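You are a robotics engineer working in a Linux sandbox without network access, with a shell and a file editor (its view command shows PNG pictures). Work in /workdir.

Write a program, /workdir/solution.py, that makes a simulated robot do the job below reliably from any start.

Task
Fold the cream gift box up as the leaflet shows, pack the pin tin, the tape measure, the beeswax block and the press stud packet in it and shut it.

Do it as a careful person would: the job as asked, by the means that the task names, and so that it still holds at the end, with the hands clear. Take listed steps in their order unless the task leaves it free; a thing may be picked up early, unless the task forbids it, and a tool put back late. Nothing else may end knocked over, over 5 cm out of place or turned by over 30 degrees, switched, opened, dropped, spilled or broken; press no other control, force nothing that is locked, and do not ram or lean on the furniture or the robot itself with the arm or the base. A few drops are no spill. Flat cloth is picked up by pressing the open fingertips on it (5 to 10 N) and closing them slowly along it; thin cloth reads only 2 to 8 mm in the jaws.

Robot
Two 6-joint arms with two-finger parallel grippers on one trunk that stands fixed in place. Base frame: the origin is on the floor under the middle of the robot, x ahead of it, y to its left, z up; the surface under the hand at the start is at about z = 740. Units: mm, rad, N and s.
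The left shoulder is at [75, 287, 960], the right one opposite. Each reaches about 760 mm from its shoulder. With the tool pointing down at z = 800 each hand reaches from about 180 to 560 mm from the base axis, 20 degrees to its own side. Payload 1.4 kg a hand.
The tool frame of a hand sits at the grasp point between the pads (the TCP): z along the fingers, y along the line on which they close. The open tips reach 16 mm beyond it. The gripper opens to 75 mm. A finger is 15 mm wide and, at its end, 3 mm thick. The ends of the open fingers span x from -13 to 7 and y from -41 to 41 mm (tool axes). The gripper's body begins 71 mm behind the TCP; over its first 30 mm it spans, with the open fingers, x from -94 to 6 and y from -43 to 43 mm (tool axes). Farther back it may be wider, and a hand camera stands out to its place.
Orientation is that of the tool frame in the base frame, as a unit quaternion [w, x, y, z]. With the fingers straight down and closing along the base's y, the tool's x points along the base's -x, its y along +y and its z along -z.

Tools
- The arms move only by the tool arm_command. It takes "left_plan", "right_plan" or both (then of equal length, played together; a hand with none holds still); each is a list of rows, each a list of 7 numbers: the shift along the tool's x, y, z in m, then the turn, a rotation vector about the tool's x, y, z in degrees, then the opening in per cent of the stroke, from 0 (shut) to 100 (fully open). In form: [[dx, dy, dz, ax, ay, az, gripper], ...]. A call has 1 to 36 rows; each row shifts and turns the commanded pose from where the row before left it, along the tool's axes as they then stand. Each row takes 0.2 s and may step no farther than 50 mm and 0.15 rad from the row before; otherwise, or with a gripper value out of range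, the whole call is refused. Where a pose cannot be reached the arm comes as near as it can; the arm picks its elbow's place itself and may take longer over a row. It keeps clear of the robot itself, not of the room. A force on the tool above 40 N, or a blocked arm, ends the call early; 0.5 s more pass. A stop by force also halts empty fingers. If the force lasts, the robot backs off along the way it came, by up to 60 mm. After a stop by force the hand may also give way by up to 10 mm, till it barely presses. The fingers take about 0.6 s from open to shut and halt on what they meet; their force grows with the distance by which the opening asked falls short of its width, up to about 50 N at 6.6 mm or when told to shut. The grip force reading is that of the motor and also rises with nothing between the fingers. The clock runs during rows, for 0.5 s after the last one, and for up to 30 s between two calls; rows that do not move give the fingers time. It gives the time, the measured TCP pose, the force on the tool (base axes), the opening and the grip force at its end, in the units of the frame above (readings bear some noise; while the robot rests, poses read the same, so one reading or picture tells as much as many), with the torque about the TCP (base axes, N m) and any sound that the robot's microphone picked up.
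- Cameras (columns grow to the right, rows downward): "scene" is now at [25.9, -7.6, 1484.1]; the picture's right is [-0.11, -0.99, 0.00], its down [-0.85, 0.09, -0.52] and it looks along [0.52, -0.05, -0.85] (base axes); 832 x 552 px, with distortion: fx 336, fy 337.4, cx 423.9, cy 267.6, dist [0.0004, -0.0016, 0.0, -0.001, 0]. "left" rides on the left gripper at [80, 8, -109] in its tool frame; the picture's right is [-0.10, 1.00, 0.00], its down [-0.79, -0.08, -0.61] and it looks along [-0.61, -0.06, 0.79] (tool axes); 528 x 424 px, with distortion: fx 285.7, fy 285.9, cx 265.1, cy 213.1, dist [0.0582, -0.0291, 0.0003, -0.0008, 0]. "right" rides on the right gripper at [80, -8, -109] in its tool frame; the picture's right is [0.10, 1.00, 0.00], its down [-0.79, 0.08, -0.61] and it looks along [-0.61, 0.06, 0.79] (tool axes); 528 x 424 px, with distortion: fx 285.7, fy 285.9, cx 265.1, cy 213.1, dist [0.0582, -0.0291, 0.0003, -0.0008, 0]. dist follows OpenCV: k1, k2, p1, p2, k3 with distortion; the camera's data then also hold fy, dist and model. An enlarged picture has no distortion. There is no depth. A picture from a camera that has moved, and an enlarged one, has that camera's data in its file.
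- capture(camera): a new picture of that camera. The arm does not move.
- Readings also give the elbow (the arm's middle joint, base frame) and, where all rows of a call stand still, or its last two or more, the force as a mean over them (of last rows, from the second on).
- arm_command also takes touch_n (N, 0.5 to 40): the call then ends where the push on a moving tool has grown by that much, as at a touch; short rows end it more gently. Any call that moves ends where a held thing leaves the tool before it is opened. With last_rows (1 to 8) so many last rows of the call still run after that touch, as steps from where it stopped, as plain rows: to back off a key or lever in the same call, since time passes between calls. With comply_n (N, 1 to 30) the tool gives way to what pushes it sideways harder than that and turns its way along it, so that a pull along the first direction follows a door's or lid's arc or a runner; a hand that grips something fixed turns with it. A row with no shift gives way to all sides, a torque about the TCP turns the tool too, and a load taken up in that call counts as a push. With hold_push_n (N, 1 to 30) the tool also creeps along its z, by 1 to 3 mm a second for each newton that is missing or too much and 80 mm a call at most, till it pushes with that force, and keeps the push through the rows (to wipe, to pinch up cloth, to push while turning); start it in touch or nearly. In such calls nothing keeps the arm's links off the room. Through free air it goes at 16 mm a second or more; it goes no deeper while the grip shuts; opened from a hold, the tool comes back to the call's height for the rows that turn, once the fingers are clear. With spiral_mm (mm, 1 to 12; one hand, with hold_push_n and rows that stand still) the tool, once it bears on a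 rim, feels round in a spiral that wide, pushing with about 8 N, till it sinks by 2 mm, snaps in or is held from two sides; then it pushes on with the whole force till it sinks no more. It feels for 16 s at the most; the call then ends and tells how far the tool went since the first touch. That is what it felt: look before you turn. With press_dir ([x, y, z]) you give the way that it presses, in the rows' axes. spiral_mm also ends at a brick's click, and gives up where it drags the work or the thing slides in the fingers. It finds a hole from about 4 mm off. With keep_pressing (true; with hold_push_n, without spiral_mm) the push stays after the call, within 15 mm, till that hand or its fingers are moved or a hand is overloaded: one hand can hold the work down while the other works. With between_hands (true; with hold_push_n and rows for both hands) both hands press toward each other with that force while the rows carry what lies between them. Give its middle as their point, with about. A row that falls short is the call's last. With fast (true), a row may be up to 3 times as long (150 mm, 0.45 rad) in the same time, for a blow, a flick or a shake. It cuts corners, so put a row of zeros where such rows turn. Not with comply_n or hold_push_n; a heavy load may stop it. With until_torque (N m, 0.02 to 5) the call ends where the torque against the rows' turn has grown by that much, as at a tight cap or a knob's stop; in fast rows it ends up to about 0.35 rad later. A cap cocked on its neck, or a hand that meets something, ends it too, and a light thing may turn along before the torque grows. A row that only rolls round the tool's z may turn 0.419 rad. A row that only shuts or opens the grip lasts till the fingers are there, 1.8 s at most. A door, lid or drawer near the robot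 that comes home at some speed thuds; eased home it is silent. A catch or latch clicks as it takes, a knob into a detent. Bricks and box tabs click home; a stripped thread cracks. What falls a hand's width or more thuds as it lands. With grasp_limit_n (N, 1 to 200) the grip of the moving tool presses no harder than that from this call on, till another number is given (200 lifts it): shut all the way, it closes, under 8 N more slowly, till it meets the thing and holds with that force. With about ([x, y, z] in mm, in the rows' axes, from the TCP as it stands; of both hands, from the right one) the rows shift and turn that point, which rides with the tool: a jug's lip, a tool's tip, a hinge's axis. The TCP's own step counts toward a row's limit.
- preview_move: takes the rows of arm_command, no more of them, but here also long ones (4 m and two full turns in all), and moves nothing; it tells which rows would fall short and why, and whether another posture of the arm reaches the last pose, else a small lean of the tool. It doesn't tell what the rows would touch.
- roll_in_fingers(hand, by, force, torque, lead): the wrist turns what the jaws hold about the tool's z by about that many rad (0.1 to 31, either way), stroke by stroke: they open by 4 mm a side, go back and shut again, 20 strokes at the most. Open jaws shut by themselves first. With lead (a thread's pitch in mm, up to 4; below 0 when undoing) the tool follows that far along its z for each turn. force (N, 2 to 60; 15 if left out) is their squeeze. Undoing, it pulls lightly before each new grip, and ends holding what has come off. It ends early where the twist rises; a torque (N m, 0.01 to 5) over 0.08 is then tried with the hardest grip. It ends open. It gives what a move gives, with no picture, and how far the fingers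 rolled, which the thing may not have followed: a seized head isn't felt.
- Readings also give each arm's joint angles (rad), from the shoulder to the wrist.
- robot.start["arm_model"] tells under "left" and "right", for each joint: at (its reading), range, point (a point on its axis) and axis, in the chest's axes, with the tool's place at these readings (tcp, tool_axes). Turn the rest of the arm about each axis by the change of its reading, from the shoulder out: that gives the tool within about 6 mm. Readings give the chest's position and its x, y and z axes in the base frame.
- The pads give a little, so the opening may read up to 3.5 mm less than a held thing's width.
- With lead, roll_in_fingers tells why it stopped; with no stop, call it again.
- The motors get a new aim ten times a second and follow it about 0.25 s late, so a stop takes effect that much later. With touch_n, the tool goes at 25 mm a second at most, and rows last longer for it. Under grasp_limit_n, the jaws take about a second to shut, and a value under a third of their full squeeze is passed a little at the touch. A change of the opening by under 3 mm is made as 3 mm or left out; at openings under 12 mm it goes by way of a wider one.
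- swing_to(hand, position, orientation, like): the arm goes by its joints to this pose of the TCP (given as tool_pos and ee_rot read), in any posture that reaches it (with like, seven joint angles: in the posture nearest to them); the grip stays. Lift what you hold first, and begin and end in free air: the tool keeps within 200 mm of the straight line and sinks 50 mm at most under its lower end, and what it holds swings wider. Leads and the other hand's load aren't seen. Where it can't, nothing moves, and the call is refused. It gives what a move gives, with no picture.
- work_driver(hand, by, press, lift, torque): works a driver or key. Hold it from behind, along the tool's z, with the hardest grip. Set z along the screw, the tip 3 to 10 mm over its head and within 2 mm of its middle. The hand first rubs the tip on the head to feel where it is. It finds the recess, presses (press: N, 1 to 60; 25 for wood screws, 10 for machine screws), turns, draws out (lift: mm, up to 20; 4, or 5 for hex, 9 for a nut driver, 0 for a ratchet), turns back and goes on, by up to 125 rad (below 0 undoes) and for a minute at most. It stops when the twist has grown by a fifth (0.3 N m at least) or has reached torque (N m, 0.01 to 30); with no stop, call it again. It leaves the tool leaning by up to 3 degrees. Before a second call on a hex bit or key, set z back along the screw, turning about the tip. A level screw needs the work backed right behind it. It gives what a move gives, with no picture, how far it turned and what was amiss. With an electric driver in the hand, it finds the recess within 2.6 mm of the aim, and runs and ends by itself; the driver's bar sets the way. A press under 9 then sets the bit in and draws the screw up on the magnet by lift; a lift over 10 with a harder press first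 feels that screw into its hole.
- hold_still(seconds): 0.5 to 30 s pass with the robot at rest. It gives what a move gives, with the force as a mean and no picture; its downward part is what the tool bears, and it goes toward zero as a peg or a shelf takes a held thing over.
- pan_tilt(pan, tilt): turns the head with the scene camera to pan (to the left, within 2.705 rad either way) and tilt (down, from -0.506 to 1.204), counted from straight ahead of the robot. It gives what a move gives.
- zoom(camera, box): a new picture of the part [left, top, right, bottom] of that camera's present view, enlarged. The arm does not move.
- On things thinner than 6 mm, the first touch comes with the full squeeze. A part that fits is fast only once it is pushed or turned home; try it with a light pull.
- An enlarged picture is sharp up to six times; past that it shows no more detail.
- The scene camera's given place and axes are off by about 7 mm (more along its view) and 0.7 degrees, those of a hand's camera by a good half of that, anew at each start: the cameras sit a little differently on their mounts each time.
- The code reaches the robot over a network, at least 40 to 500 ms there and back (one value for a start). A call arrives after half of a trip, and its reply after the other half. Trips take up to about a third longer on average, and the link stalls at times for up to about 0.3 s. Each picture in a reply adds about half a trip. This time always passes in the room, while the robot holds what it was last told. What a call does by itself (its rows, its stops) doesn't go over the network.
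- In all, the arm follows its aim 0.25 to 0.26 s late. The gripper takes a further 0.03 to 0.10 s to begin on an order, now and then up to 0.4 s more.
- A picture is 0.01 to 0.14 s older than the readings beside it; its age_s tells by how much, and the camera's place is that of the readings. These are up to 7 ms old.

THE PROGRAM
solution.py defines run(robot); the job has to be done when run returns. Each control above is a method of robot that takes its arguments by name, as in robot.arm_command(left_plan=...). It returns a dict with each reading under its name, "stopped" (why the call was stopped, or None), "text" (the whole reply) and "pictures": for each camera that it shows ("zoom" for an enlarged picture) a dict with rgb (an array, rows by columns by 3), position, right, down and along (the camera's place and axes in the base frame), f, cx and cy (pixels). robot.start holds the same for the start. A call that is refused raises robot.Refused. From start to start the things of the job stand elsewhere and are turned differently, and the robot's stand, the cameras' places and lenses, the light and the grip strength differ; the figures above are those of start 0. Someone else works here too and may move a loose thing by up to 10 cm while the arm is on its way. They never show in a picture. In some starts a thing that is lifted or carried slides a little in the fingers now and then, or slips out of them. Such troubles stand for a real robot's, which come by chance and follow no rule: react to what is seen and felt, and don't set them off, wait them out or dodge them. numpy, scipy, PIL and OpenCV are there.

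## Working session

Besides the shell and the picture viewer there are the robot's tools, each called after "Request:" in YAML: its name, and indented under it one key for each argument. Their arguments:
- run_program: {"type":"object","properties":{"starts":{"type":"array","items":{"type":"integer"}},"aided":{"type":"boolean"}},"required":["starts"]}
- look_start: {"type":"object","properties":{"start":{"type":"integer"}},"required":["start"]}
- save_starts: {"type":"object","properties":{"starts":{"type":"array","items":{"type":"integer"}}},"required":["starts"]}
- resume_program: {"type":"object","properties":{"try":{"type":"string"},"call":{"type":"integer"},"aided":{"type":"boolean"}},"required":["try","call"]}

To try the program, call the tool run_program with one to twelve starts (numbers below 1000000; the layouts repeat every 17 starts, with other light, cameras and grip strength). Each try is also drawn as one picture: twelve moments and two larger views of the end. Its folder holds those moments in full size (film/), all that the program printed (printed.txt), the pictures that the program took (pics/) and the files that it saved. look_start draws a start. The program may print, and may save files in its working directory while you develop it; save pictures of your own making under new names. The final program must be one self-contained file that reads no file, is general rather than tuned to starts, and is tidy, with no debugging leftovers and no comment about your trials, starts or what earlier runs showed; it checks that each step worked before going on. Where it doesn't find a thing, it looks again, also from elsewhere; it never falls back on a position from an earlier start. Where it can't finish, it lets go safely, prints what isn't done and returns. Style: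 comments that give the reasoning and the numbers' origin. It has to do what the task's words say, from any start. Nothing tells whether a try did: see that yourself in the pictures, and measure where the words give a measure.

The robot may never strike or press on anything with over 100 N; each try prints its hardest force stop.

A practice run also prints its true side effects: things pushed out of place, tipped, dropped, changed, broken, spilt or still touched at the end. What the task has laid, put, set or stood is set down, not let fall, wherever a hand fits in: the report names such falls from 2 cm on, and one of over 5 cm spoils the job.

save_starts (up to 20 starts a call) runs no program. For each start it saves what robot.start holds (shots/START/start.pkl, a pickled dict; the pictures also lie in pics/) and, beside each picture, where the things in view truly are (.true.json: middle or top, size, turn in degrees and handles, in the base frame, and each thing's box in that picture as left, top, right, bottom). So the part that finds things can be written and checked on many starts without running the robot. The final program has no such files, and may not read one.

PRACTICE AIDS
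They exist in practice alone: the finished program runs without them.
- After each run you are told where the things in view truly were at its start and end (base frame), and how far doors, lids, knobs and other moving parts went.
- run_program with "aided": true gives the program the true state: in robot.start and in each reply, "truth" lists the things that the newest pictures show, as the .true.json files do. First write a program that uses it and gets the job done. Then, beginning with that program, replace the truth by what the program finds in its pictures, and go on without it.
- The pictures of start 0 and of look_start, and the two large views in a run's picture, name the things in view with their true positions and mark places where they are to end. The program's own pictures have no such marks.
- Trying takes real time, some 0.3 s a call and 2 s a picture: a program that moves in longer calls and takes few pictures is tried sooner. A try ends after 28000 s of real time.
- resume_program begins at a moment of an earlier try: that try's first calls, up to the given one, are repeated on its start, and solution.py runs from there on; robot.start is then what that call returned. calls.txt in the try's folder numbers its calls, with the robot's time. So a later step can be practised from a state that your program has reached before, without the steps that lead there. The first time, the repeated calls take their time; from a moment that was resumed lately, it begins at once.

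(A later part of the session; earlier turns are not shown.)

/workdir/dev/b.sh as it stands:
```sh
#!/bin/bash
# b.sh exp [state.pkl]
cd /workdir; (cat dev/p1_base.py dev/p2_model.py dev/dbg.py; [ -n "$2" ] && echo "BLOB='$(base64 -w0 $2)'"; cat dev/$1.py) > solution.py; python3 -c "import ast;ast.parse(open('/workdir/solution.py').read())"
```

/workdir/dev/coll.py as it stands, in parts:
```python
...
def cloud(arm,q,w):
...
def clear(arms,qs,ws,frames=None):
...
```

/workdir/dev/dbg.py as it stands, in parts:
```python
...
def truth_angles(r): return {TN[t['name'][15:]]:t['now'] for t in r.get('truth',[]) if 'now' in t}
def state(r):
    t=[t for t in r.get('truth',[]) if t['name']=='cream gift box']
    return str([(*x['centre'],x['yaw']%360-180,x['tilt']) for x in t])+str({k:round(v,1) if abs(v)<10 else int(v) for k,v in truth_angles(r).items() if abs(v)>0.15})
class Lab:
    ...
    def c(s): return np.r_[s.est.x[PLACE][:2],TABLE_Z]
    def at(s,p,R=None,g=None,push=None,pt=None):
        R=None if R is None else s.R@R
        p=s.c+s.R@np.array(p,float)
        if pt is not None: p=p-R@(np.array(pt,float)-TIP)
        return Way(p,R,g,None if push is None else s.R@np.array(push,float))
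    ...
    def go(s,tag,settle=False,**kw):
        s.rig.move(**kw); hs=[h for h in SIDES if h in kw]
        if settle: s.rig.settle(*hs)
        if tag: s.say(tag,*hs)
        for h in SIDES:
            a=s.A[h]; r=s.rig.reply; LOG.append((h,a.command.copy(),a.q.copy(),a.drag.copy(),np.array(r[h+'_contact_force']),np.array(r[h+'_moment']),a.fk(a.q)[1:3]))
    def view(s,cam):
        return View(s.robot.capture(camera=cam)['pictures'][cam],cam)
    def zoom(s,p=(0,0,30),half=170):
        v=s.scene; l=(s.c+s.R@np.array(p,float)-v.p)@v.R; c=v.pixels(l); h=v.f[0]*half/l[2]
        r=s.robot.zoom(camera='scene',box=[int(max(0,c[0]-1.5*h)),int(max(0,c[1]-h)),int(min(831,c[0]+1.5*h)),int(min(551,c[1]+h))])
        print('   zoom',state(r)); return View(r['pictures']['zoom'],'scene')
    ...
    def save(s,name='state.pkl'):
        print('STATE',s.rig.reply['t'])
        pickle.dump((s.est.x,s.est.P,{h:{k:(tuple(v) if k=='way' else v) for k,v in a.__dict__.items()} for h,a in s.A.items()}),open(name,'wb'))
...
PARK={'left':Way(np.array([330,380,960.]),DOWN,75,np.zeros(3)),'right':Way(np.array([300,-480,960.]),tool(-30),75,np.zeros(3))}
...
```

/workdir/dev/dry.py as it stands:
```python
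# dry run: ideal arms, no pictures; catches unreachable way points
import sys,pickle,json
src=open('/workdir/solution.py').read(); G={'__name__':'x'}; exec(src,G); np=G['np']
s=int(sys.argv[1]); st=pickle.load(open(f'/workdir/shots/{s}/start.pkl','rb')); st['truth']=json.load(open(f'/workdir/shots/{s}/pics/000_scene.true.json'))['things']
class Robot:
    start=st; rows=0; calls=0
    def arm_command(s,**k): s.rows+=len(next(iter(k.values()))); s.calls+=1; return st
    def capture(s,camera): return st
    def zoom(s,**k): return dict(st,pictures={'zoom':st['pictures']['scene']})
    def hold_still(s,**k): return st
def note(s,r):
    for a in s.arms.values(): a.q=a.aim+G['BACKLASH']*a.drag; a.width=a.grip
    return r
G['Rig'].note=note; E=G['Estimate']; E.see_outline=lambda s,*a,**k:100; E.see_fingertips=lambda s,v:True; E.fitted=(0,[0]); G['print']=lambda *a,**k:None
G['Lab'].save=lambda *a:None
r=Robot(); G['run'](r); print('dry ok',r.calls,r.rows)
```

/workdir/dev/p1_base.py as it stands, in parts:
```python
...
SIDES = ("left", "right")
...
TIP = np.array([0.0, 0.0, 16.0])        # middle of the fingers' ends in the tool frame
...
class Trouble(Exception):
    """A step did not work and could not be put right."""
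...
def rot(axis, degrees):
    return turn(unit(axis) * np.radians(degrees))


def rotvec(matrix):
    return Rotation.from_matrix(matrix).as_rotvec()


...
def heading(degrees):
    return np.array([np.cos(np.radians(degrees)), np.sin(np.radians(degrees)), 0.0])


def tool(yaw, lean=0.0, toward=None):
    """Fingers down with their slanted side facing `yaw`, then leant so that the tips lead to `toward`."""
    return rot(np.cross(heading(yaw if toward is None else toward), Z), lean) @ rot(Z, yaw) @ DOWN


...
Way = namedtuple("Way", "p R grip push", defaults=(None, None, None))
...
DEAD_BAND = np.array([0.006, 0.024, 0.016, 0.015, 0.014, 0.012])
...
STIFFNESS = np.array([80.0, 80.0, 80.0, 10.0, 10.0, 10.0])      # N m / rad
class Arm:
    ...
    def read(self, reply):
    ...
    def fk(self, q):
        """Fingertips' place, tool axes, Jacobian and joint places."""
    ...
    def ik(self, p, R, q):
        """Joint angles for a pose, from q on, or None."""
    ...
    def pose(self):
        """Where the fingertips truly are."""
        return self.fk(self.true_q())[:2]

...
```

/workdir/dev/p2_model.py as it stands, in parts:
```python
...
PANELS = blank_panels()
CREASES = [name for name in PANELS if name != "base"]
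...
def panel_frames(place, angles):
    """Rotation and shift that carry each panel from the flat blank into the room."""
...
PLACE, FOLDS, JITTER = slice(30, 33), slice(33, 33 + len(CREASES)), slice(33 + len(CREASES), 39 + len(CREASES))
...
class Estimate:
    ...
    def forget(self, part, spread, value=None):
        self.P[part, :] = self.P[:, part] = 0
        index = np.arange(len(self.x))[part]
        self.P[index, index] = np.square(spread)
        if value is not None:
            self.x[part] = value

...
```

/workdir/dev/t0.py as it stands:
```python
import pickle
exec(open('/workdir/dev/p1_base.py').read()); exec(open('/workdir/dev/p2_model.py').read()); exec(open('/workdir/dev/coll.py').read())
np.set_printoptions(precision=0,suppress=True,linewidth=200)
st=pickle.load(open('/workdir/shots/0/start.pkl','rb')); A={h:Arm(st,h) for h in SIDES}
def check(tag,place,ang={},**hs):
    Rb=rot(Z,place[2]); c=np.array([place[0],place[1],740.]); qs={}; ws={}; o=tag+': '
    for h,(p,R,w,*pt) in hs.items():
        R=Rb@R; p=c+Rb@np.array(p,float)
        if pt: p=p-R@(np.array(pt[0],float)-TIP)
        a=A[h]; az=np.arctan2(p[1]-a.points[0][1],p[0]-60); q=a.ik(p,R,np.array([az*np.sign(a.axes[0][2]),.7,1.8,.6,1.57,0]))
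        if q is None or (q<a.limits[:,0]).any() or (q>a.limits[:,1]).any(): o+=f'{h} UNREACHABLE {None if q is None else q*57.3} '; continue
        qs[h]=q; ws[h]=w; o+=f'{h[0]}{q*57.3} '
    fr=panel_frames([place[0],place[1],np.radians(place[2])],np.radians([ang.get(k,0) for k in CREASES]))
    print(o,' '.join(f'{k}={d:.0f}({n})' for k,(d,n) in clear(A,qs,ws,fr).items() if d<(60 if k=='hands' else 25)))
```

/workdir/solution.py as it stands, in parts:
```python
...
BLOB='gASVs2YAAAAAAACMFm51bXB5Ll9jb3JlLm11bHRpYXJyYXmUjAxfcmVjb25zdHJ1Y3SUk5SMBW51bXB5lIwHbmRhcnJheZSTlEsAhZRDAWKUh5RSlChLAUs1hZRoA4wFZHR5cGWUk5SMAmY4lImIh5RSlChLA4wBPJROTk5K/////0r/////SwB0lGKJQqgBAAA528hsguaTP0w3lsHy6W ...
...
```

```bash
cd /workdir; cat >> dev/dbg.py <<'E'
def compliance(arm):
    J=arm.fk(arm.q)[2][:3]; return J@(J/STIFFNESS).T/1000
def hold(L,h,p,F=20,R=None):
    R=(tool(-75,40) if h=='left' else tool(25,40)) if R is None else R
    L.go('',**{h:[L.at([*p,110],R,0,[0,0,0])]}); L.go('',True,**{h:[L.at([*p,12],R)]},speed=15)
    L.go('',**{h:[L.at([*p,3],R)]},speed=3)
    L.go('hold',**{h:[L.at([*p,3],R,push=[0,0,-F])]},speed=3)
def point(L,h,pt):
    p,R=L.A[h].pose(); return L.R.T@(p+R@(np.array(pt)-TIP)-L.c)
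E
cat > dev/e11.py <<'E'
def work(robot):
    L=Lab(robot,BLOB); at=L.at
    hold(L,'left',(-15,10))
    L.go('',right=[at([-130,-150,90],tool(0),60)])
    ang=lambda:[truth_angles(L.rig.reply).get(k,-9) for k in ('near','near back ear')]
    g=60; pt=(0,-g/2,16); U=-130; E=-136.3
    where=lambda:point(L,'right',pt)
    a=lambda v,z,l=7,u=U,push=None:at([u,v,z],tool(0,l,90),g,push,pt=pt)
    def note():
        p=where(); o.append('(%.0f %.1f %.1f|%.1f %.1f)'%(*p,*ang()))
    arm=L.A['right']; c=L.R.T@compliance(arm)@L.R@Y; k=.5*c[2]/c[1]
    for n in range(3):
        o=[]
        for stroke in range(2):
            L.go('',True,right=[a(E-9,10),a(E-8,5)],speed=8)
            L.go('',right=[a(E-6,-1.2)],speed=2); note()
            L.go('',right=[a(E,-.7),a(E+10,0),a(E+15,5*k)],speed=3); note()
            L.go('',right=[a(E+15,2.5+15*k)],speed=1.2,rest=0); note()
            if stroke==0: L.go('',right=[a(E,3),a(E-8,5)],speed=3,rest=0); note(); o.append('\n')
        for over,z,l in ((15,5,15),(15,8,30),(15,10,45),(22,10,50),(30,12,50)):
            L.go('',right=[a(E+over,z+15*k,l)],speed=1.5,spin=.08,rest=0); note()
            if where()[2]>.55*ang()[0]+ang()[1]+5: break
        print(*o)
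        if ang()[1]>8: break
        L.go('',right=[a(E-20,30)],speed=10)
    else: return
    o=[]
    for v,z in ((-95,7),(-85,4),(-78,3),(-76,3)):
        L.go('',right=[a(v,z,52)],speed=3); note()
    print(*o); L.save(); v0=where()[1]
    f=2.;r=38
    for q in (8,16,25,35,45,60,75,90,105,115):
        t=np.radians(q); n=np.array([np.sin(t),0,np.cos(t)]); w=a(v0+2,r*np.sin(t)+2,52,-96-r*np.cos(t)-20*np.sin(t)*(q/90),f*n+[0,2,0])
        L.go('',right=[w],speed=3)
        e=(w.p-arm.pose()[0])@(L.R@n); f=np.clip(f+.8*e/((L.R@n)@compliance(arm)@(L.R@n)),0,8)
        print(q,where(),'e%.1f f%.1f'%(e,f),point(L,'left',TIP),state(L.rig.reply))
    L.view('right')
    L.go('',right=[a(v0-10,40,52,-160,[0,0,0])],speed=5); L.zoom()
E
dev/b.sh e11 runs/027_start1/state.pkl; tail -2 runs/027_start1/calls.txt | cut -c1-200; python3 dev/dry.py 1
```

```text
63 150.9 s capture
64 154.4 s arm_command
dry ok 41 266
```

Request:
resume_program:
  try: "027_start1"
  call: 64
  aided: true

```text
start 1: the program crashed; ended at 171 s after 8 calls; force stops 0; side effects: kit box is still touched; picture: runs/028_start1/film.png
truly, at the start (base frame, mm): cream gift box middle [390.0, -72.0, 741.0], turned -171.0 degrees; pin tin middle [363.0, 257.0, 749.0], turned -130.0 degrees; cream gift box inside top [390.0, -73.0, 742.0], turned -171.0 degrees; tape measure middle [277.0, 201.0, 750.0], turned 71.0 degrees; beeswax block middle [636.0, 234.0, 749.0], turned 78.0 degrees; press stud packet middle [453.0, 190.0, 749.0], turned 133.0 degrees; cream gift box right front ear middle [251.0, 14.0, 741.0], turned to -0.0 degrees (shut 90.0, open 0.0); cream gift box right side middle [268.0, -91.0, 741.0], turned to 0.0 degrees (shut 90.0, open 0.0); cream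 gift box front wall middle [373.0, 34.0, 741.0], turned to -0.0 degrees (shut 90.0, open 0.0); cream gift box inner wall middle [364.0, 93.0, 741.0], turned to -0.0 degrees (shut 90.0, open 0.0); cream gift box wall top middle [368.0, 64.0, 741.0], turned to -0.0 degrees (shut 90.0, open 0.0); cream gift box right back ear middle [285.0, -196.0, 741.0], turned to 0.0 degrees (shut 90.0, open 0.0); cream gift box back wall middle [407.0, -177.0, 741.0], turned to -0.0 degrees (shut 90.0, open 0.0); cream gift box left front ear middle [495.0, 53.0, 741.0], turned to -0.0 degrees (shut 90.0, open 0.0); cream gift box left side middle [512.0, -52.0, 741.0], turned to 0.0 degrees (shut 90.0, open 0.0); cream gift box right lid wing middle [311.0, -301.0, 741.0], turned to 0.0 degrees (shut 90.0, open 0.0)
truly, at the end (base frame, mm): cream gift box middle [379.0, -110.0, 741.0], turned -171.0 degrees; pin tin middle [363.0, 257.0, 749.0], turned -130.0 degrees; tape measure middle [277.0, 201.0, 750.0], turned 71.0 degrees; beeswax block middle [636.0, 234.0, 749.0], turned 78.0 degrees; press stud packet middle [453.0, 190.0, 749.0], turned 133.0 degrees; cream gift box front wall middle [363.0, -3.0, 741.0], turned to 0.0 degrees (shut 90.0, open 0.0); cream gift box right side middle [257.0, -128.0, 741.0], turned to 0.0 degrees (shut 90.0, open 0.0); cream gift box wall top middle [359.0, 26.0, 741.0], turned to 0.1 degrees (shut 90.0, open 0.0); cream gift box back wall middle [395.0, -216.0, 741.0], turned to 0.0 degrees (shut 90.0, open 0.0); cream gift box right front ear middle [242.0, -22.0, 741.0], turned to 0.0 degrees (shut 90.0, open 0.0); cream gift box left side middle [502.0, -91.0, 741.0], turned to 0.0 degrees (shut 90.0, open 0.0); cream gift box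 inner wall middle [355.0, 55.0, 741.0], turned to -0.0 degrees (shut 90.0, open 0.0); cream gift box right back ear middle [273.0, -233.0, 741.0], turned to 0.0 degrees (shut 90.0, open 0.0); cream gift box left front ear middle [485.0, 14.0, 741.0], turned to 0.0 degrees (shut 90.0, open 0.0); cream gift box left back ear middle [517.0, -197.0, 741.0], turned to 0.0 degrees (shut 90.0, open 0.0); cream gift box lid middle [411.0, -318.0, 741.0], turned to -0.0 degrees (shut 90.0, open 0.0)
truly, parts that move: cream gift box right front ear turns from 90 (shut) to 0 (open) degrees: -0 at the start, -0 to -0 on the way, 0 at the end; cream gift box right side turns from 90 (shut) to 0 (open) degrees: 0 at the start, 0 to 0 on the way, 0 at the end; cream gift box front wall turns from 90 (shut) to 0 (open) degrees: -0 at the start, -0 to -0 on the way, 0 at the end; cream gift box inner wall turns from 90 (shut) to 0 (open) degrees: -0 at the start, -0 to -0 on the way, -0 at the end; cream gift box wall top turns from 90 (shut) to 0 (open) degrees: -0 at the start, -0 to 0.1 on the way, 0.1 at the end; cream gift box right back ear turns from 90 (shut) to 0 (open) degrees: 0 at the start, 0 to 0 on the way, 0 at the end; cream gift box back wall turns from 90 (shut) to 0 (open) degrees: -0 at the start, -0 to -0 on the way, 0 at the end; cream gift box left front ear turns from 90 (shut) to 0 (open) degrees: -0 at the start, -0 to -0 on the way, 0 at the end
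Traceback (most recent call last):
  File "solution.py", line 569, in run
    try: work(robot)
         ~~~~^^^^^^^
  File "solution.py", line 603, in work
    hold(L,'left',(-15,10))
    ~~~~^^^^^^^^^^^^^^^^^^^
  File "solution.py", line 597, in hold
    L.go('hold',**{h:[L.at([*p,3],R,push=[0,0,-F])]},speed=3)
    ~~~~^^^^^^^^^^^^^^^^^^^^^^^^^^^^^^^^^^^^^^^^^^^^^^^^^^^^^
  File "solution.py", line 537, in go
    s.rig.move(**kw); hs=[h for h in SIDES if h in kw]
    ~~~~~~~~~~^^^^^^
  File "solution.py", line 206, in move
    raise Trouble(reply["stopped"] or [k for k in reply["text"].split("\n") if "out of reach" in k][0])
<run_path>.Trouble: stopped in row 6 (left hand): the arm was blocked (hand on something outside); the commanded pose is now the measured one
```

```bash
cd /workdir; tail -3 runs/028_start1/calls.txt | cut -c1-300; cat > /tmp/a.py <<'E'
exec(open('/workdir/dev/t0.py').read())
np.set_printoptions(precision=1)
a=A['left']; Rb=rot(Z,9); p=np.array([386,-110,743.])+Rb@[-15,10,0]
for lean in (40,30,25):
  R=Rb@tool(-75,lean); q=a.ik(p,R,np.array([.9,.7,1.8,0,1.57,0])); J=a.fk(q)[2]
  for F in (10,15,20):
    d=J[:3].T@[0,0,-F]/1000/STIFFNESS; d2=d+np.sign(d)*DEAD_BAND; p1,R1=a.fk(q+d2)[:2]; print(lean,F,d*1000,np.linalg.norm(p1-R1@TIP-p+R@TIP).round(1),np.linalg.norm(rotvec(R1@R.T)).round(3))
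P=(372,-110,12); pt=(0,-30,16)
for yl,ll in((-70,25),(-90,25),(-80,30)):
  HL=((-10,10,2),tool(yl,ll),0)
  check('A scoop',P,left=HL,right=((-128,-136,0),tool(0,7,90),60,pt))
  check('A under',P,left=HL,right=((-135,-72,3),tool(0,50,90),60,pt))
  check('A 110',P,left=HL,right=((-105,-70,35),tool(0,50,90),60,pt))
pt=(0,30,16)
for yr,lr in((20,15),(50,25),(70,25)):
  HR=((10,-10,2),tool(yr,lr),0)
  check('B scoop',P,{'near':90},right=HR,left=((128,136,0),tool(0,7,-90),60,pt))
  check('B 110',P,{'near':90},right=HR,left=((85,70,35),tool(0,50,-90),60,pt))
E
python3 /tmp/a.py
```

```text
70 166.3 s arm_command
71 168.1 s arm_command
72 170.8 s arm_command
40 10 [  0.   60.9  37.9 126.6  18.2  -0. ] 98.0 0.28
40 15 [  0.   91.3  56.8 189.8  27.3  -0. ] 134.3 0.393
40 20 [  0.  121.8  75.7 253.1  36.3  -0. ] 169.5 0.506
30 10 [ 0.  60.9 36.4 87.2 12.1 -0. ] 86.0 0.24
30 15 [  0.   91.4  54.6 130.8  18.2  -0. ] 116.8 0.332
30 20 [  0.  121.9  72.7 174.4  24.3  -0. ] 146.7 0.425
25 10 [ 0.  61.  35.2 66.4  8.6 -0. ] 79.7 0.218
25 15 [ 0.  91.4 52.8 99.5 12.9 -0. ] 107.7 0.299
25 20 [  0.  121.9  70.5 132.7  17.2  -0. ] 135.0 0.38
A scoop: l[52.9 49.9 86.8 18.4 87.8 -4.6] r[ 10.4  21.5 137.4  21.3  83.   -1.6]  hands=27(body-body)
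A under: l[52.9 49.9 86.8 18.4 87.8 -4.6] r[ -3.7  34.6 131.7  31.6  42.5 -23.6]  hands=27(body-finger) rslab=21(cam)
A 110: l[52.9 49.9 86.8 18.4 87.8 -4.6] r[ -1.7  31.3 124.6  39.9  41.9 -20.8]  hands=17(body-finger)
A scoop: l[ 51.4  51.   84.4  22.   79.1 -24.4] r[ 10.4  21.5 137.4  21.3  83.   -1.6]  hands=30(finger-finger)
A under: l[ 51.4  51.   84.4  22.   79.1 -24.4] r[ -3.7  34.6 131.7  31.6  42.5 -23.6]  hands=35(body-finger) rslab=21(cam)
A 110: l[ 51.4  51.   84.4  22.   79.1 -24.4] r[ -1.7  31.3 124.6  39.9  41.9 -20.8]  hands=20(body-finger)
A scoop: l[ 51.6  47.3  93.7  10.1  81.9 -14.3] r[ 10.4  21.5 137.4  21.3  83.   -1.6]  hands=37(finger-finger)
A under: l[ 51.6  47.3  93.7  10.1  81.9 -14.3] r[ -3.7  34.6 131.7  31.6  42.5 -23.6]  hands=40(body-finger) rslab=21(cam)
A 110: l[ 51.6  47.3  93.7  10.1  81.9 -14.3] r[ -1.7  31.3 124.6  39.9  41.9 -20.8]  hands=27(body-finger)
B scoop: r[ 29.4  34.2 114.2  16.6  89.3  -2.5] l[28.7 68.6 48.5 58.3 84.7 40.9]  hands=52(cam-body)
B 110: r[ 29.4  34.2 114.2  16.6  89.3  -2.5] l[26.3 46.5 98.7 -1.7 53.  50.9]  hands=16(finger-finger)
B scoop: r[ 26.   30.1 123.6   5.6  75.6 -33.3] l[28.7 68.6 48.5 58.3 84.7 40.9]  rbox=19(cam-near back ear)
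B 110: r[ 26.   30.1 123.6   5.6  75.6 -33.3] l[26.3 46.5 98.7 -1.7 53.  50.9]  hands=33(finger-finger) rbox=19(cam-near back ear)
B scoop: r[ 24.6  32.4 118.7  14.8  69.1 -54.8] l[28.7 68.6 48.5 58.3 84.7 40.9]  
B 110: r[ 24.6  32.4 118.7  14.8  69.1 -54.8] l[26.3 46.5 98.7 -1.7 53.  50.9]  hands=31(finger-finger)
```

```bash
cd /workdir; python3 - <<'E'
s=open('dev/e11.py').read()
s=s.replace("    hold(L,'left',(-15,10))\n","""    hold(L,'left',(-15,10),8,tool(-80,33)); arm=L.A['left']
    try:
        for F in range(9,26):
            L.go('',left=[Way(None,push=-F*Z)],speed=3); d=arm.command-arm.q; info=(F,d*1000,np.linalg.norm(arm.fk(arm.command)[0]-arm.fk(arm.q)[0]).round(),arm.force,point(L,'left',TIP))
    except Trouble as t: print(t)
    print(*info)
    hold(L,'left',(-15,10),min(14,info[0]-2),tool(-80,33))
""")
open('dev/e11.py','w').write(s)
E
dev/b.sh e11 runs/027_start1/state.pkl; python3 dev/dry.py 1
```

```text
dry ok 62 323
```

Request:
resume_program:
  try: "027_start1"
  call: 64
  aided: true

```text
start 1: the program ran to its end; ended at 293 s after 74 calls; force stops 0; side effects: kit box is still touched; picture: runs/029_start1/film.png
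truly, at the start (base frame, mm): cream gift box middle [390.0, -72.0, 741.0], turned -171.0 degrees; pin tin middle [363.0, 257.0, 749.0], turned -130.0 degrees; cream gift box inside top [390.0, -73.0, 742.0], turned -171.0 degrees; tape measure middle [277.0, 201.0, 750.0], turned 71.0 degrees; beeswax block middle [636.0, 234.0, 749.0], turned 78.0 degrees; press stud packet middle [453.0, 190.0, 749.0], turned 133.0 degrees; cream gift box right front ear middle [251.0, 14.0, 741.0], turned to -0.0 degrees (shut 90.0, open 0.0); cream gift box right side middle [268.0, -91.0, 741.0], turned to 0.0 degrees (shut 90.0, open 0.0); cream gift box front wall middle [373.0, 34.0, 741.0], turned to -0.0 degrees (shut 90.0, open 0.0); cream gift box inner wall middle [364.0, 93.0, 741.0], turned to -0.0 degrees (shut 90.0, open 0.0); cream gift box wall top middle [368.0, 64.0, 741.0], turned to -0.0 degrees (shut 90.0, open 0.0); cream gift box right back ear middle [285.0, -196.0, 741.0], turned to 0.0 degrees (shut 90.0, open 0.0); cream gift box back wall middle [407.0, -177.0, 741.0], turned to -0.0 degrees (shut 90.0, open 0.0); cream gift box left front ear middle [495.0, 53.0, 741.0], turned to -0.0 degrees (shut 90.0, open 0.0); cream gift box left side middle [512.0, -52.0, 741.0], turned to 0.0 degrees (shut 90.0, open 0.0); cream gift box right lid wing middle [311.0, -301.0, 741.0], turned to 0.0 degrees (shut 90.0, open 0.0)
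truly, at the end (base frame, mm): cream gift box middle [380.0, -109.0, 741.0], turned -171.0 degrees; pin tin middle [363.0, 257.0, 749.0], turned -130.0 degrees; tape measure middle [277.0, 201.0, 750.0], turned 71.0 degrees; beeswax block middle [636.0, 234.0, 749.0], turned 78.0 degrees; press stud packet middle [453.0, 190.0, 749.0], turned 133.0 degrees; cream gift box right back ear middle [273.0, -233.0, 741.0], turned to 0.0 degrees (shut 90.0, open 0.0); cream gift box front wall middle [364.0, -3.0, 741.0], turned to -0.0 degrees (shut 90.0, open 0.0); cream gift box right lid wing middle [299.0, -338.0, 741.0], turned to 0.1 degrees (shut 90.0, open 0.0); cream gift box right side middle [257.0, -128.0, 741.0], turned to 0.0 degrees (shut 90.0, open 0.0); cream gift box wall top middle [359.0, 26.0, 741.0], turned to 0.1 degrees (shut 90.0, open 0.0); cream gift box back wall middle [395.0, -215.0, 741.0], turned to 0.0 degrees (shut 90.0, open 0.0); cream gift box left side middle [502.0, -91.0, 741.0], turned to 0.0 degrees (shut 90.0, open 0.0); cream gift box right front ear middle [242.0, -22.0, 741.0], turned to -0.0 degrees (shut 90.0, open 0.0); cream gift box inner wall middle [355.0, 55.0, 741.0], turned to -0.0 degrees (shut 90.0, open 0.0); cream gift box lid middle [411.0, -318.0, 741.0], turned to -0.0 degrees (shut 90.0, open 0.0); cream gift box left front ear middle [486.0, 14.0, 741.0], turned to -0.0 degrees (shut 90.0, open 0.0)
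truly, parts that move: cream gift box right front ear turns from 90 (shut) to 0 (open) degrees: -0 at the start, -0 to -0 on the way, -0 at the end; cream gift box right side turns from 90 (shut) to 0 (open) degrees: 0 at the start, 0 to 0 on the way, 0 at the end; cream gift box front wall turns from 90 (shut) to 0 (open) degrees: -0 at the start, -0 to -0 on the way, -0 at the end; cream gift box inner wall turns from 90 (shut) to 0 (open) degrees: -0 at the start, -0 to -0 on the way, -0 at the end; cream gift box wall top turns from 90 (shut) to 0 (open) degrees: -0 at the start, -0 to 0.1 on the way, 0.1 at the end; cream gift box right back ear turns from 90 (shut) to 0 (open) degrees: 0 at the start, 0 to 0 on the way, 0 at the end; cream gift box back wall turns from 90 (shut) to 0 (open) degrees: -0 at the start, -0 to -0 on the way, 0 at the end; cream gift box left front ear turns from 90 (shut) to 0 (open) degrees: -0 at the start, -0 to -0 on the way, -0 at the end
hold l:[-16.4   7.8   3.5] e[-1.4 -2.2  0.5] F[ 2 -2 12] w0  [(379.0, -109.0, 741.0, 9.0, 0)]{}
stopped in row 2 (left hand): the arm was blocked (hand on something outside); the commanded pose is now the measured one
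17 [ -1.3 120.4  69.6 178.5  41.3   7.8] 130.0 [-0.2  0.8 19.9] [-17.1  11.5   0.7]
hold l:[-14.7  13.    1.4] e[ 0.3  3.  -1.6] F[-1 -1 17] w0  [(379.0, -109.0, 741.0, 9.0, 0)]{}
(-129 -140.6 -0.2|0.0 0.0) (-130 -120.8 0.9|0.0 0.0) (-131 -119.8 3.3|0.0 0.0) (-130 -142.5 6.4|0.0 0.0) 
 (-128 -142.5 -0.7|0.0 0.0) (-128 -123.2 2.0|0.0 0.0) (-130 -123.1 3.9|0.0 0.0) (-129 -120.7 7.4|0.0 0.0)
(-129 -140.7 -0.5|0.0 0.0) (-132 -120.3 0.7|0.0 0.0) (-130 -119.1 3.0|0.0 0.0) (-128 -142.7 6.1|0.0 0.0) 
 (-129 -140.6 -0.3|0.0 0.0) (-129 -120.3 0.7|0.0 0.0) (-129 -118.4 3.1|0.0 0.0) (-127 -120.6 6.8|0.0 0.0)
(-128 -142.4 0.5|0.0 0.0) (-131 -120.4 0.6|0.0 0.0) (-129 -119.9 3.6|0.0 0.0) (-129 -144.1 5.6|0.0 0.0) 
 (-129 -141.8 -0.4|0.0 0.0) (-129 -125.4 1.4|0.0 0.0) (-130 -124.0 3.3|0.0 0.0) (-130 -120.5 6.3|0.0 0.0)
```

```bash
cd /workdir
cat > dev/e11.py <<'E'
def work(robot):
    L=Lab(robot,BLOB); at=L.at
    hold(L,'left',(-15,10),14,tool(-80,33))
    L.go('',right=[at([-130,-150,90],tool(0),60)])
    ang=lambda:[truth_angles(L.rig.reply).get(k,-9) for k in ('near','near back ear')]
    g=60; pt=(0,-g/2,16); U=-130; E=-136.3; z0=0
    where=lambda:point(L,'right',pt)
    a=lambda v,z,l=7,u=U,push=None:at([u,v,z+z0],tool(0,l,90),g,push,pt=pt)
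    def note():
        p=where(); o.append('(%.0f %.1f %.1f|%.1f %.1f)'%(*p,*ang()))
    arm=L.A['right']; c=L.R.T@compliance(arm)@L.R@Y; k=.5*c[2]/c[1]; print(c)
    for n in range(3):
        o=[]
        for stroke in range(2):
            L.go('',True,right=[a(E-9,10),a(E-8,5)],speed=8)
            L.go('',right=[a(E-6,-5)],speed=2); note(); z0=where()[2]
            L.go('',right=[a(E,-3),a(E+10,-2),a(E+15,5*k-1)],speed=3); note()
            L.go('',right=[a(E+15,3+15*k)],speed=1.2,rest=0); note()
            if stroke==0: L.go('',right=[a(E,3),a(E-8,5)],speed=3,rest=0); note(); o.append('\n')
        for over,z,l in ((15,5,15),(15,8,30),(15,10,45),(22,10,50),(30,12,50)):
            L.go('',right=[a(E+over,z+15*k,l)],speed=1.5,spin=.08,rest=0); note()
            if where()[2]-z0>.55*ang()[0]+ang()[1]+5: break
        print(*o)
        if ang()[1]>8: break
        L.go('',right=[a(E-20,30)],speed=10)
    else: return
    o=[]
    for v,z in ((-95,7),(-85,4),(-78,3),(-76,3)):
        L.go('',right=[a(v,z,52)],speed=3); note()
    print(*o); L.save(); v0=where()[1]
    f=2.;r=38
    for q in (8,16,25,35,45,60,75,90,105,115):
        t=np.radians(q); n=np.array([np.sin(t),0,np.cos(t)]); w=a(v0+2,r*np.sin(t)+2,52,-96-r*np.cos(t)-20*np.sin(t)*(q/90),f*n+[0,2,0])
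        L.go('',right=[w],speed=3)
        e=(w.p-arm.pose()[0])@(L.R@n); f=np.clip(f+.8*e/((L.R@n)@compliance(arm)@(L.R@n)),0,8)
        print(q,where(),'e%.1f f%.1f'%(e,f),point(L,'left',TIP),state(L.rig.reply))
    L.view('right')
    L.go('',right=[a(v0-10,40,52,-160,[0,0,0])],speed=5); L.zoom()
E
dev/b.sh e11 runs/027_start1/state.pkl; python3 dev/dry.py 1
```

```text
dry ok 41 283
```

Request:
resume_program:
  try: "027_start1"
  call: 64
  aided: true

```text
start 1: the program ran to its end; ended at 241 s after 45 calls; force stops 0; side effects: kit box is still touched; kit box right back ear is still touched; picture: runs/030_start1/film.png
truly, at the start (base frame, mm): cream gift box middle [390.0, -72.0, 741.0], turned -171.0 degrees; pin tin middle [363.0, 257.0, 749.0], turned -130.0 degrees; cream gift box inside top [390.0, -73.0, 742.0], turned -171.0 degrees; tape measure middle [277.0, 201.0, 750.0], turned 71.0 degrees; beeswax block middle [636.0, 234.0, 749.0], turned 78.0 degrees; press stud packet middle [453.0, 190.0, 749.0], turned 133.0 degrees; cream gift box right front ear middle [251.0, 14.0, 741.0], turned to -0.0 degrees (shut 90.0, open 0.0); cream gift box right side middle [268.0, -91.0, 741.0], turned to 0.0 degrees (shut 90.0, open 0.0); cream gift box front wall middle [373.0, 34.0, 741.0], turned to -0.0 degrees (shut 90.0, open 0.0); cream gift box inner wall middle [364.0, 93.0, 741.0], turned to -0.0 degrees (shut 90.0, open 0.0); cream gift box wall top middle [368.0, 64.0, 741.0], turned to -0.0 degrees (shut 90.0, open 0.0); cream gift box right back ear middle [285.0, -196.0, 741.0], turned to 0.0 degrees (shut 90.0, open 0.0); cream gift box back wall middle [407.0, -177.0, 741.0], turned to -0.0 degrees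 (shut 90.0, open 0.0); cream gift box left front ear middle [495.0, 53.0, 741.0], turned to -0.0 degrees (shut 90.0, open 0.0); cream gift box left side middle [512.0, -52.0, 741.0], turned to 0.0 degrees (shut 90.0, open 0.0); cream gift box right lid wing middle [311.0, -301.0, 741.0], turned to 0.0 degrees (shut 90.0, open 0.0)
truly, at the end (base frame, mm): cream gift box middle [379.0, -109.0, 741.0], turned -172.0 degrees; pin tin middle [363.0, 257.0, 749.0], turned -130.0 degrees; cream gift box inside top [379.0, -110.0, 742.0], turned -172.0 degrees; tape measure middle [277.0, 201.0, 750.0], turned 71.0 degrees; beeswax block middle [636.0, 234.0, 749.0], turned 78.0 degrees; press stud packet middle [453.0, 190.0, 749.0], turned 133.0 degrees; cream gift box right back ear middle [270.0, -213.0, 769.0], turned to 71.5 degrees (shut 90.0, open 0.0); cream gift box front wall middle [364.0, -3.0, 741.0], turned to -0.0 degrees (shut 90.0, open 0.0); cream gift box right side middle [257.0, -127.0, 741.0], turned to 0.0 degrees (shut 90.0, open 0.0); cream gift box wall top middle [359.0, 26.0, 741.0], turned to 0.1 degrees (shut 90.0, open 0.0); cream gift box back wall middle [395.0, -215.0, 741.0], turned to 0.0 degrees (shut 90.0, open 0.0); cream gift box right front ear middle [242.0, -22.0, 741.0], turned to 0.0 degrees (shut 90.0, open 0.0); cream gift box left side middle [502.0, -91.0, 741.0], turned to 0.0 degrees (shut 90.0, open 0.0); cream gift box inner wall middle [355.0, 55.0, 741.0], turned to -0.0 degrees (shut 90.0, open 0.0); cream gift box right lid wing middle [298.0, -338.0, 741.0], turned to 0.1 degrees (shut 90.0, open 0.0); cream gift box left front ear middle [486.0, 14.0, 741.0], turned to 0.0 degrees (shut 90.0, open 0.0)
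truly, parts that move: cream gift box right front ear turns from 90 (shut) to 0 (open) degrees: -0 at the start, -0 to -0 on the way, 0 at the end; cream gift box right side turns from 90 (shut) to 0 (open) degrees: 0 at the start, 0 to 11.5 on the way, 0 at the end; cream gift box front wall turns from 90 (shut) to 0 (open) degrees: -0 at the start, -0 to -0 on the way, -0 at the end; cream gift box inner wall turns from 90 (shut) to 0 (open) degrees: -0 at the start, -0 to -0 on the way, -0 at the end; cream gift box wall top turns from 90 (shut) to 0 (open) degrees: -0 at the start, -0 to 0.1 on the way, 0.1 at the end; cream gift box right back ear turns from 90 (shut) to 0 (open) degrees: 0 at the start, 0 to 98.2 on the way, 71.5 at the end; cream gift box back wall turns from 90 (shut) to 0 (open) degrees: -0 at the start, -0 to -0 on the way, 0 at the end; cream gift box left front ear turns from 90 (shut) to 0 (open) degrees: -0 at the start, -0 to -0 on the way, 0 at the end
hold l:[-16.2  12.1   1.3] e[-1.2  2.1 -1.7] F[ 1 -2 18] w0  [(379.0, -109.0, 741.0, 9.0, 0)]{}
[-0.2  4.1 -0. ]
(-129 -142.4 -1.5|0.0 0.0) (-129 -134.6 -1.4|0.0 0.4) (-130 -134.5 1.5|0.0 3.1) (-129 -143.6 2.3|0.0 1.0) 
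 (-131 -143.2 -1.7|0.0 1.0) (-132 -134.0 -1.4|0.0 1.4) (-132 -133.6 1.3|0.0 3.7) (-133 -133.6 2.5|0.0 5.1) (-134 -133.7 1.7|0.0 4.2) (-129 -126.9 3.5|0.0 12.7) (-129 -122.0 2.4|0.0 14.0) (-131 -110.1 7.9|0.0 26.0)
(-132 -96.5 2.9|0.0 28.2) (-133 -86.7 0.2|0.0 31.6) (-132 -81.1 0.3|0.0 35.0) (-132 -80.1 0.1|0.0 37.0)
STATE 219.9
8 [-131.4  -78.7    4.5] e1.0 f2.3 [-16.7  11.6   1.6] [(379.0, -109.0, 741.0, 8.0, 0)]{'near back ear': 43, 'near': 7.3}
16 [-131.1  -78.6    7. ] e3.2 f3.1 [-16.7  11.6   1.6] [(379.0, -109.0, 741.0, 8.0, 0)]{'near back ear': 45, 'near': 11}
25 [-126.3  -72.7   24.1] e-10.3 f0.7 [-16.7  11.6   1.6] [(379.0, -109.0, 741.0, 8.0, 0)]{'near back ear': 98, 'near': 0.8}
35 [-129.3  -72.    27. ] e-5.9 f0.0 [-16.7  11.6   1.6] [(379.0, -109.0, 741.0, 8.0, 0)]{'near back ear': 96, 'near': 0.7}
45 [-131.7  -72.3   30.1] e-1.2 f0.0 [-16.7  11.6   1.6] [(379.0, -109.0, 741.0, 8.0, 0)]{'near back ear': 96, 'near': 0.7}
60 [-127.7  -72.9   36.5] e-1.0 f0.0 [-16.7  11.6   1.6] [(379.0, -109.0, 741.0, 8.0, 0)]{'near back ear': 94, 'near': 0.7}
75 [-123.8  -73.4   39.9] e0.8 f0.1 [-16.7  11.6   1.6] [(379.0, -109.0, 741.0, 8.0, 0)]{'near back ear': 93, 'near': 0.7}
90 [-118.6  -73.7   40.6] e2.5 f0.5 [-16.7  11.6   1.6] [(379.0, -109.0, 741.0, 8.0, 0)]{'near back ear': 93, 'near': 0.7}
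105 [-108.5  -74.2   38.7] e0.3 f0.5 [-16.7  11.6   1.6] [(379.0, -109.0, 741.0, 8.0, 0)]{'near back ear': 93, 'near': 0.7}
115 [-103.5  -74.2   35.6] e0.8 f0.7 [-16.7  11.6   1.6] [(379.0, -109.0, 741.0, 8.0, 0)]{'near back ear': 93, 'near': 0.7}
   zoom [(379.0, -109.0, 741.0, 8.0, 0)]{'near back ear': 71}
```

```bash
cd /workdir
cat >> dev/t0.py <<'E'
def grip_pose(place,ang,panel,pt,phi,flip=1):
    """tool in world: tips at pt on panel, pointing along heading phi of flat blank, y = flip*normal"""
    R,t=panel_frames([place[0],place[1],np.radians(place[2])],np.radians([ang.get(k,0) for k in CREASES]))[panel]
    z=heading(phi); y=flip*Z; return R@np.r_[pt,0]+t, R@np.c_[np.cross(y,z),y,z]
def box_pose(place,p,R):
    Rb=rot(Z,place[2]); return np.array([place[0],place[1],740.])+Rb@np.array(p,float),Rb@R
def score(place,ang,skip=(),leaf=True,**hs):
    qs={};ws={}
    for h,(p,R,w) in hs.items():
        a=A[h]; az=np.arctan2(p[1]-a.points[0][1],p[0]-60); q=a.ik(p,R,np.array([az*np.sign(a.axes[0][2]),.7,1.8,.6,1.57,0]))
        if q is None: return '    X'
        bad=(q<a.limits[:,0]+.06)|(q>a.limits[:,1]-.06)
        if bad.any(): return '   j%d'%(np.argmax(bad)+1)
        qs[h]=q; ws[h]=w
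    fr=panel_frames([place[0],place[1],np.radians(place[2])],np.radians([ang.get(k,0) for k in CREASES]))
    c=clear(A,qs,ws,fr); o={k[1] if k!='hands' else 'h':1e9 for k in c}
    for k,(d,n) in c.items():
        kk=k[1] if k!='hands' else 'h'; o[kk]=min(o[kk],d-(10 if kk=='h' else 0))
    if not leaf: o.pop('l')
    for h in hs:
        if h in skip: continue
        f=cloud(A[h],qs[h],ws[h])['finger']; o['f']=min(o.get('f',1e9),f[:,2].min()-740+8)
    k=min(o,key=o.get); return '%4d%s'%(min(o[k],99),k)
E
cat > /tmp/a.py <<'E'
exec(open('/workdir/dev/t0.py').read())
P=(372,-110,12)
for al in (50,):
  print('near R, alpha',al,' cols theta 0..115'); TH=(0,20,40,60,80,95,112)
  for ga in (-15,0,15,30,45,60,75,90,105):
    print('%4d'%ga,*[score(P,a:={'near':t,'near back ear':al},('left',),False,left=(*box_pose(P,(-15,10,2),tool(-80,33)),0),right=(*grip_pose(P,a,'near back ear',(-129,-105),90-ga),4)) for t in TH],'|',*[score(P,a:={'near':t,'near back ear':al},(),False,right=(*grip_pose(P,a,'near back ear',(-129,-105),90-ga),4)) for t in TH])
  print('far L')
  for ga in (-15,0,15,30,45,60,75,90,105):
    print('%4d'%ga,*[score(P,a:={'near':90,'far':t,'far front ear':al},('right',),False,right=(*box_pose(P,(15,-10,2),tool(60,28)),0),left=(*grip_pose(P,a,'far front ear',(129,105),-90-ga,-1),4)) for t in TH],'|',*[score(P,a:={'near':90,'far':t,'far front ear':al},(),True,left=(*grip_pose(P,a,'far front ear',(129,105),-90-ga,-1),4)) for t in TH])
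  print('far R')
  for ga in (-15,0,15,30,45,60,75,90,105):
    print('%4d'%ga,*[score(P,a:={'near':90,'far':t,'far back ear':al},('left',),False,left=(*box_pose(P,(15,10,2),tool(-80,36)),0),right=(*grip_pose(P,a,'far back ear',(129,-105),90+ga),4)) for t in TH])
E
python3 /tmp/a.py
```

```text
near R, alpha 50  cols theta 0..115
 -15   26f   10b    j4    j4     X     X     X |   26f   10b    j4    j4     X     X     X
   0   28f   35f    8b    j4    j4     X     X |   28f   35f    8b    j4    j4     X     X
  15   -2s   37f   37b    9b    j4    j4     X |   -2s   37f   37b    9b    j4    j4     X
  30  -17s   18s   43f   41b   12b    j4     X |  -17s   18s   43f   41b   12b    j4     X
  45    j3  -13s   44f   45f   41f    j4    j4 |    j3  -13s   44f   45f   41f    j4    j4
  60    j3    j3   15s   46f   41b   29b    j4 |    j3    j3   15s   46f   42f   36f    j4
  75    j2    j3  -16s   42s   37h   29b   23b |    j2    j3  -16s   42s   44f   38f   27f
  90    j2    j2    j3    7s   26h   22h   15h |    j2    j2    j3    7s   44f   40f   29f
 105    j2    j2    j3    j3   24h    5h    8h |    j2    j2    j3    j3   30s   39f   31f
far L
 -15   26f   32b    6b    j4    j4    j4    j4 |   26f   34f    6b    j4    j4    j4    j4
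   0   28f   32b   32b   -2b    j4    j4    j4 |   28f   35f   40f   -2b    j4    j4    j4
  15   26f   32b   32b   32b   -9b    j4    j4 |   18l   37f   41f   36b   -9b    j4    j4
  30     X   32b   32b   32b   30b   -5b    j4 |     X   34l   43f   43f   30b   -5b    j4
  45     X     X   32b   32b   32b   24h   -9b |     X     X   44f   45f   41f   34f   -9b
  60     X     X     X   32b   32b   20h   -4h |     X     X     X   46f   42f   36f   26f
  75     X     X     X     X   32b   13h   -8h |     X     X     X     X   44f   38f   27f
  90     X     X     X     X     X    8h  -20h |     X     X     X     X     X   40f   29f
 105     X     X     X     X     X     X  -11h |     X     X     X     X     X     X   31f
far R
 -15   26f   34f    6b  -38t    j4    j4    j4
   0     X   35f   39b   -2b    j4    j4    j4
  15     X   37f   39b   36b   -9b    j4    j4
  30     X     X   39b   39b   30b   -5b    j4
  45     X     X     X   39b   39b   34f   -9b
  60     X     X     X   39b   39b   30h   16h
  75     X     X     X     X   37h   16h    1h
  90     X     X     X     X   35h   14h  -11h
 105     X     X     X     X     X   14h   -3h
```

```bash
cd /workdir; cat > dev/x1.py <<'E'
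SPRING=21.0
def frame(L,panel,ang={}):
    a=L.est.x[FOLDS].copy()
    for k,v in ang.items(): a[CREASES.index(k)]=np.radians(v)
    return panel_frames(L.est.x[PLACE],a)[panel]
def setang(L,ang,spread=3):
    for k,v in ang.items():
        i=FOLDS.start+CREASES.index(k); L.est.forget(slice(i,i+1),[np.radians(spread)],np.radians(v))
def getang(L,k): return np.degrees(L.est.x[FOLDS][CREASES.index(k)])
def on(L,panel,ang,pt,phi,flip,g,off=0):
    R,t=frame(L,panel,ang); z=heading(phi); y=flip*Z
    return Way(R@np.r_[pt,off]+t,R@np.c_[np.cross(y,z),y,z],g,np.zeros(3))
def axis(L,crease):
    w=PANELS[crease][2]; return frame(L,crease)[0]@np.array([w[1],-w[0],0.])
def bend(L,h,panel,crease,rest,tag=''):
    """gripped: turn crease till it would rest at `rest`, come back to there"""
    arm=L.A[h]; a0=getang(L,crease); p0,R0=arm.pose(); Rf,tf=frame(L,panel); ax=axis(L,crease); sg=np.sign(rest-a0)
    def way(a):
        R,t=frame(L,panel,{crease:a}); S=R@Rf.T; return Way(S@(p0-tf)+t,S@R0)
    now=lambda:a0+np.degrees(rotvec(arm.pose()[1]@R0.T)@ax)
    top=rest+sg*SPRING; cmd=top
    L.go('',**{h:[way(a) for a in np.linspace(a0,top,2+int(abs(top-a0)/8))[1:]]},speed=8,spin=.1)
    o=f'{crease} {a0:.0f}->{top:.0f}: {now():.1f}/{truth_angles(L.rig.reply).get(crease,-9)}'
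    for _ in range(2):
        if sg*(top-now())<1.5: break
        cmd+=top-now(); L.go('',**{h:[way(cmd)]},speed=8,spin=.1); o+=f' {now():.1f}/{truth_angles(L.rig.reply).get(crease,-9)}'
    rest=now()-sg*SPRING
    L.go('',**{h:[way(a) for a in np.linspace(cmd,rest,4)[1:]]},speed=8,spin=.1); setang(L,{crease:rest})
    print(o,f'back {now():.1f}/{truth_angles(L.rig.reply).get(crease,-9)} e',L.R.T@(arm.pose()[0]-arm.way.p),'w',arm.width)
def scoop(L,h,U,E,g=60,check=None):
    s=1 if h=='right' else -1; pt=(0,-s*g/2,16); z0=0; arm=L.A[h]
    where=lambda:point(L,h,pt)
    a=lambda d,z,l=7:L.at([U,E+s*d,z+z0],tool(0,l,90*s),g,[0,0,0],pt=pt)
    go=lambda *w,**k:L.go('',k.pop('settle',False),**{h:list(w)},**k)
    def note():
        p=where(); o.append('(%.1f %.1f|%.1f)'%(s*(p[1]-E),p[2]-z0,truth_angles(L.rig.reply).get(check,-9)))
    go(a(-14,90))
    c=L.R.T@compliance(arm)@L.R@Y*s; k=.5*c[2]/c[1]*s; print('c',c,k)
    for n in range(3):
        o=[]
        for stroke in range(2):
            go(a(-9,10),a(-8,5),speed=8,settle=True)
            go(a(-6,-5),speed=2); note(); z0=where()[2]
            go(a(0,-3),a(10,-2),a(15,5*k-1),speed=3); note()
            go(a(15,3+15*k),speed=1.2,rest=0); note()
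            if stroke==0: go(a(0,3),a(-8,5),speed=3,rest=0); note(); o.append('\n')
        for over,z,l in ((15,5,15),(15,8,30),(15,10,45),(22,10,50),(30,12,50)):
            go(a(over,z+15*k,l),speed=1.5,spin=.08,rest=0); note()
        print('z0 %.1f'%z0,*o)
        if truth_angles(L.rig.reply).get(check,0)>8: return
        go(a(-20,30),speed=10)
    raise Trouble('scoop')
def side_wall(L,h,wall,ear,strokes):
    s=1 if h=='right' else -1; pt=(-129*s,-105*s)
    scoop(L,h,-130*s,-136.3*s,check=ear)
    w=lambda ang,ga,g,off=0:on(L,ear,ang,pt,90*s-ga,s,g,off)
    L.go('ear',**{h:[w({ear:a},0,g,g/2-1) for a,g in zip(np.linspace(40,66,9),np.linspace(55,16,9))]},speed=5)
    L.go('',**{h:[w({ear:45},0,16)]},speed=5); setang(L,{ear:45})
    for ga,rest in strokes:
        L.go('pose',True,**{h:[w({},ga,16)]},speed=8)
        L.go('',**{h:[Way(None,grip=0)]},rest=3)
        bend(L,h,ear,wall,rest)
        L.go('',**{h:[Way(None,grip=16)]},rest=2)
    p,R=L.A[h].pose(); L.go('out',**{h:[Way(p-45*R[:,2]),Way(p-45*R[:,2]+50*Z)]},speed=15)
def unhold(L,h):
    p,R=L.A[h].pose(); L.go('',**{h:[Way(p+2*Z,push=np.zeros(3)),Way(p+110*Z)]},speed=20)
E
cat > dev/e12.py <<'E'
def work(robot):
    L=Lab(robot,BLOB); at=L.at
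    hold(L,'left',(-15,40),14,tool(-80,33))
    side_wall(L,'right','near','near back ear',((8,29),(45,62),(78,90)))
    unhold(L,'left'); L.go('',left=[at([60,150,130],tool(-40,20))]); L.save('s1.pkl')
    hold(L,'right',(15,-40),14,tool(55,28))
    side_wall(L,'left','far','far front ear',((3,29),(32,58),(62,90)))
    unhold(L,'right'); L.go('',**{h:[PARK[h]] for h in SIDES}); L.zoom(); L.save()
E
cat > dev/b.sh <<'E'
#!/bin/bash
# b.sh exp [state.pkl]
cd /workdir; (cat dev/p1_base.py dev/p2_model.py dev/dbg.py dev/x1.py; [ -n "$2" ] && echo "BLOB='$(base64 -w0 $2)'"; cat dev/$1.py) > solution.py; python3 -c "import ast;ast.parse(open('/workdir/solution.py').read())"
E
sed -i "s/^G\['Lab'\].save=.*/G['Lab'].save=lambda *a:None\nclass TA(dict):\n    def get(s,k,d=0): return 30\nG['truth_angles']=lambda r:TA()/" dev/dry.py
dev/b.sh e12 runs/027_start1/state.pkl; python3 dev/dry.py 1
```

```text
Traceback (most recent call last):
  File "/workdir/dev/dry.py", line 19, in <module>
    r=Robot(); G['run'](r); print('dry ok',r.calls,r.rows)
               ~~~~~~~~^^^
  File "<string>", line 569, in run
  File "<string>", line 673, in work
  File "<string>", line 654, in side_wall
  File "<string>", line 636, in scoop
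  File "<string>", line 633, in <lambda>
  File "<string>", line 537, in go
  File "<string>", line 187, in move
  File "<string>", line 146, in commands
x.Trouble: the left hand cannot reach [496.  30. 834.]
```

```bash
cd /workdir; python3 - <<'E'
s=open('dev/x1.py').read()
s=s.replace("def scoop(L,h,U,E,g=60,check=None):","def scoop(L,h,U,E,g=60,check=None,out=0):")
s=s.replace("tool(0,l,90*s),g,[0,0,0],pt=pt)","tool(0,l,90*s)@rot(Y,-out),g,[0,0,0],pt=pt)")
s=s.replace("s=1 if h=='right' else -1; pt=(0,-s*g/2,16); z0=0","s=1 if h=='right' else -1; pt=(6*(out>0),-s*g/2,16); z0=0")
s=s.replace("scoop(L,h,-130*s,-136.3*s,check=ear)","scoop(L,h,-130 if s>0 else 122,-136.3*s,check=ear,out=0 if s>0 else 10)")
s=s.replace("go(a(-14,90))","go(a(-14,80))")
open('dev/x1.py','w').write(s)
E
python3 -c "
exec(open('/workdir/dev/p1_base.py').read()); print(tool(0)@rot(Y,-10))"; sed -i 's/(3,29),(32,58)/(3,29),(28,58)/' dev/e12.py; dev/b.sh e12 runs/027_start1/state.pkl; python3 dev/dry.py 1
```

```text
[[-0.98480775  0.          0.17364818]
 [ 0.          1.          0.        ]
 [-0.17364818  0.         -0.98480775]]
dry ok 78 577
```

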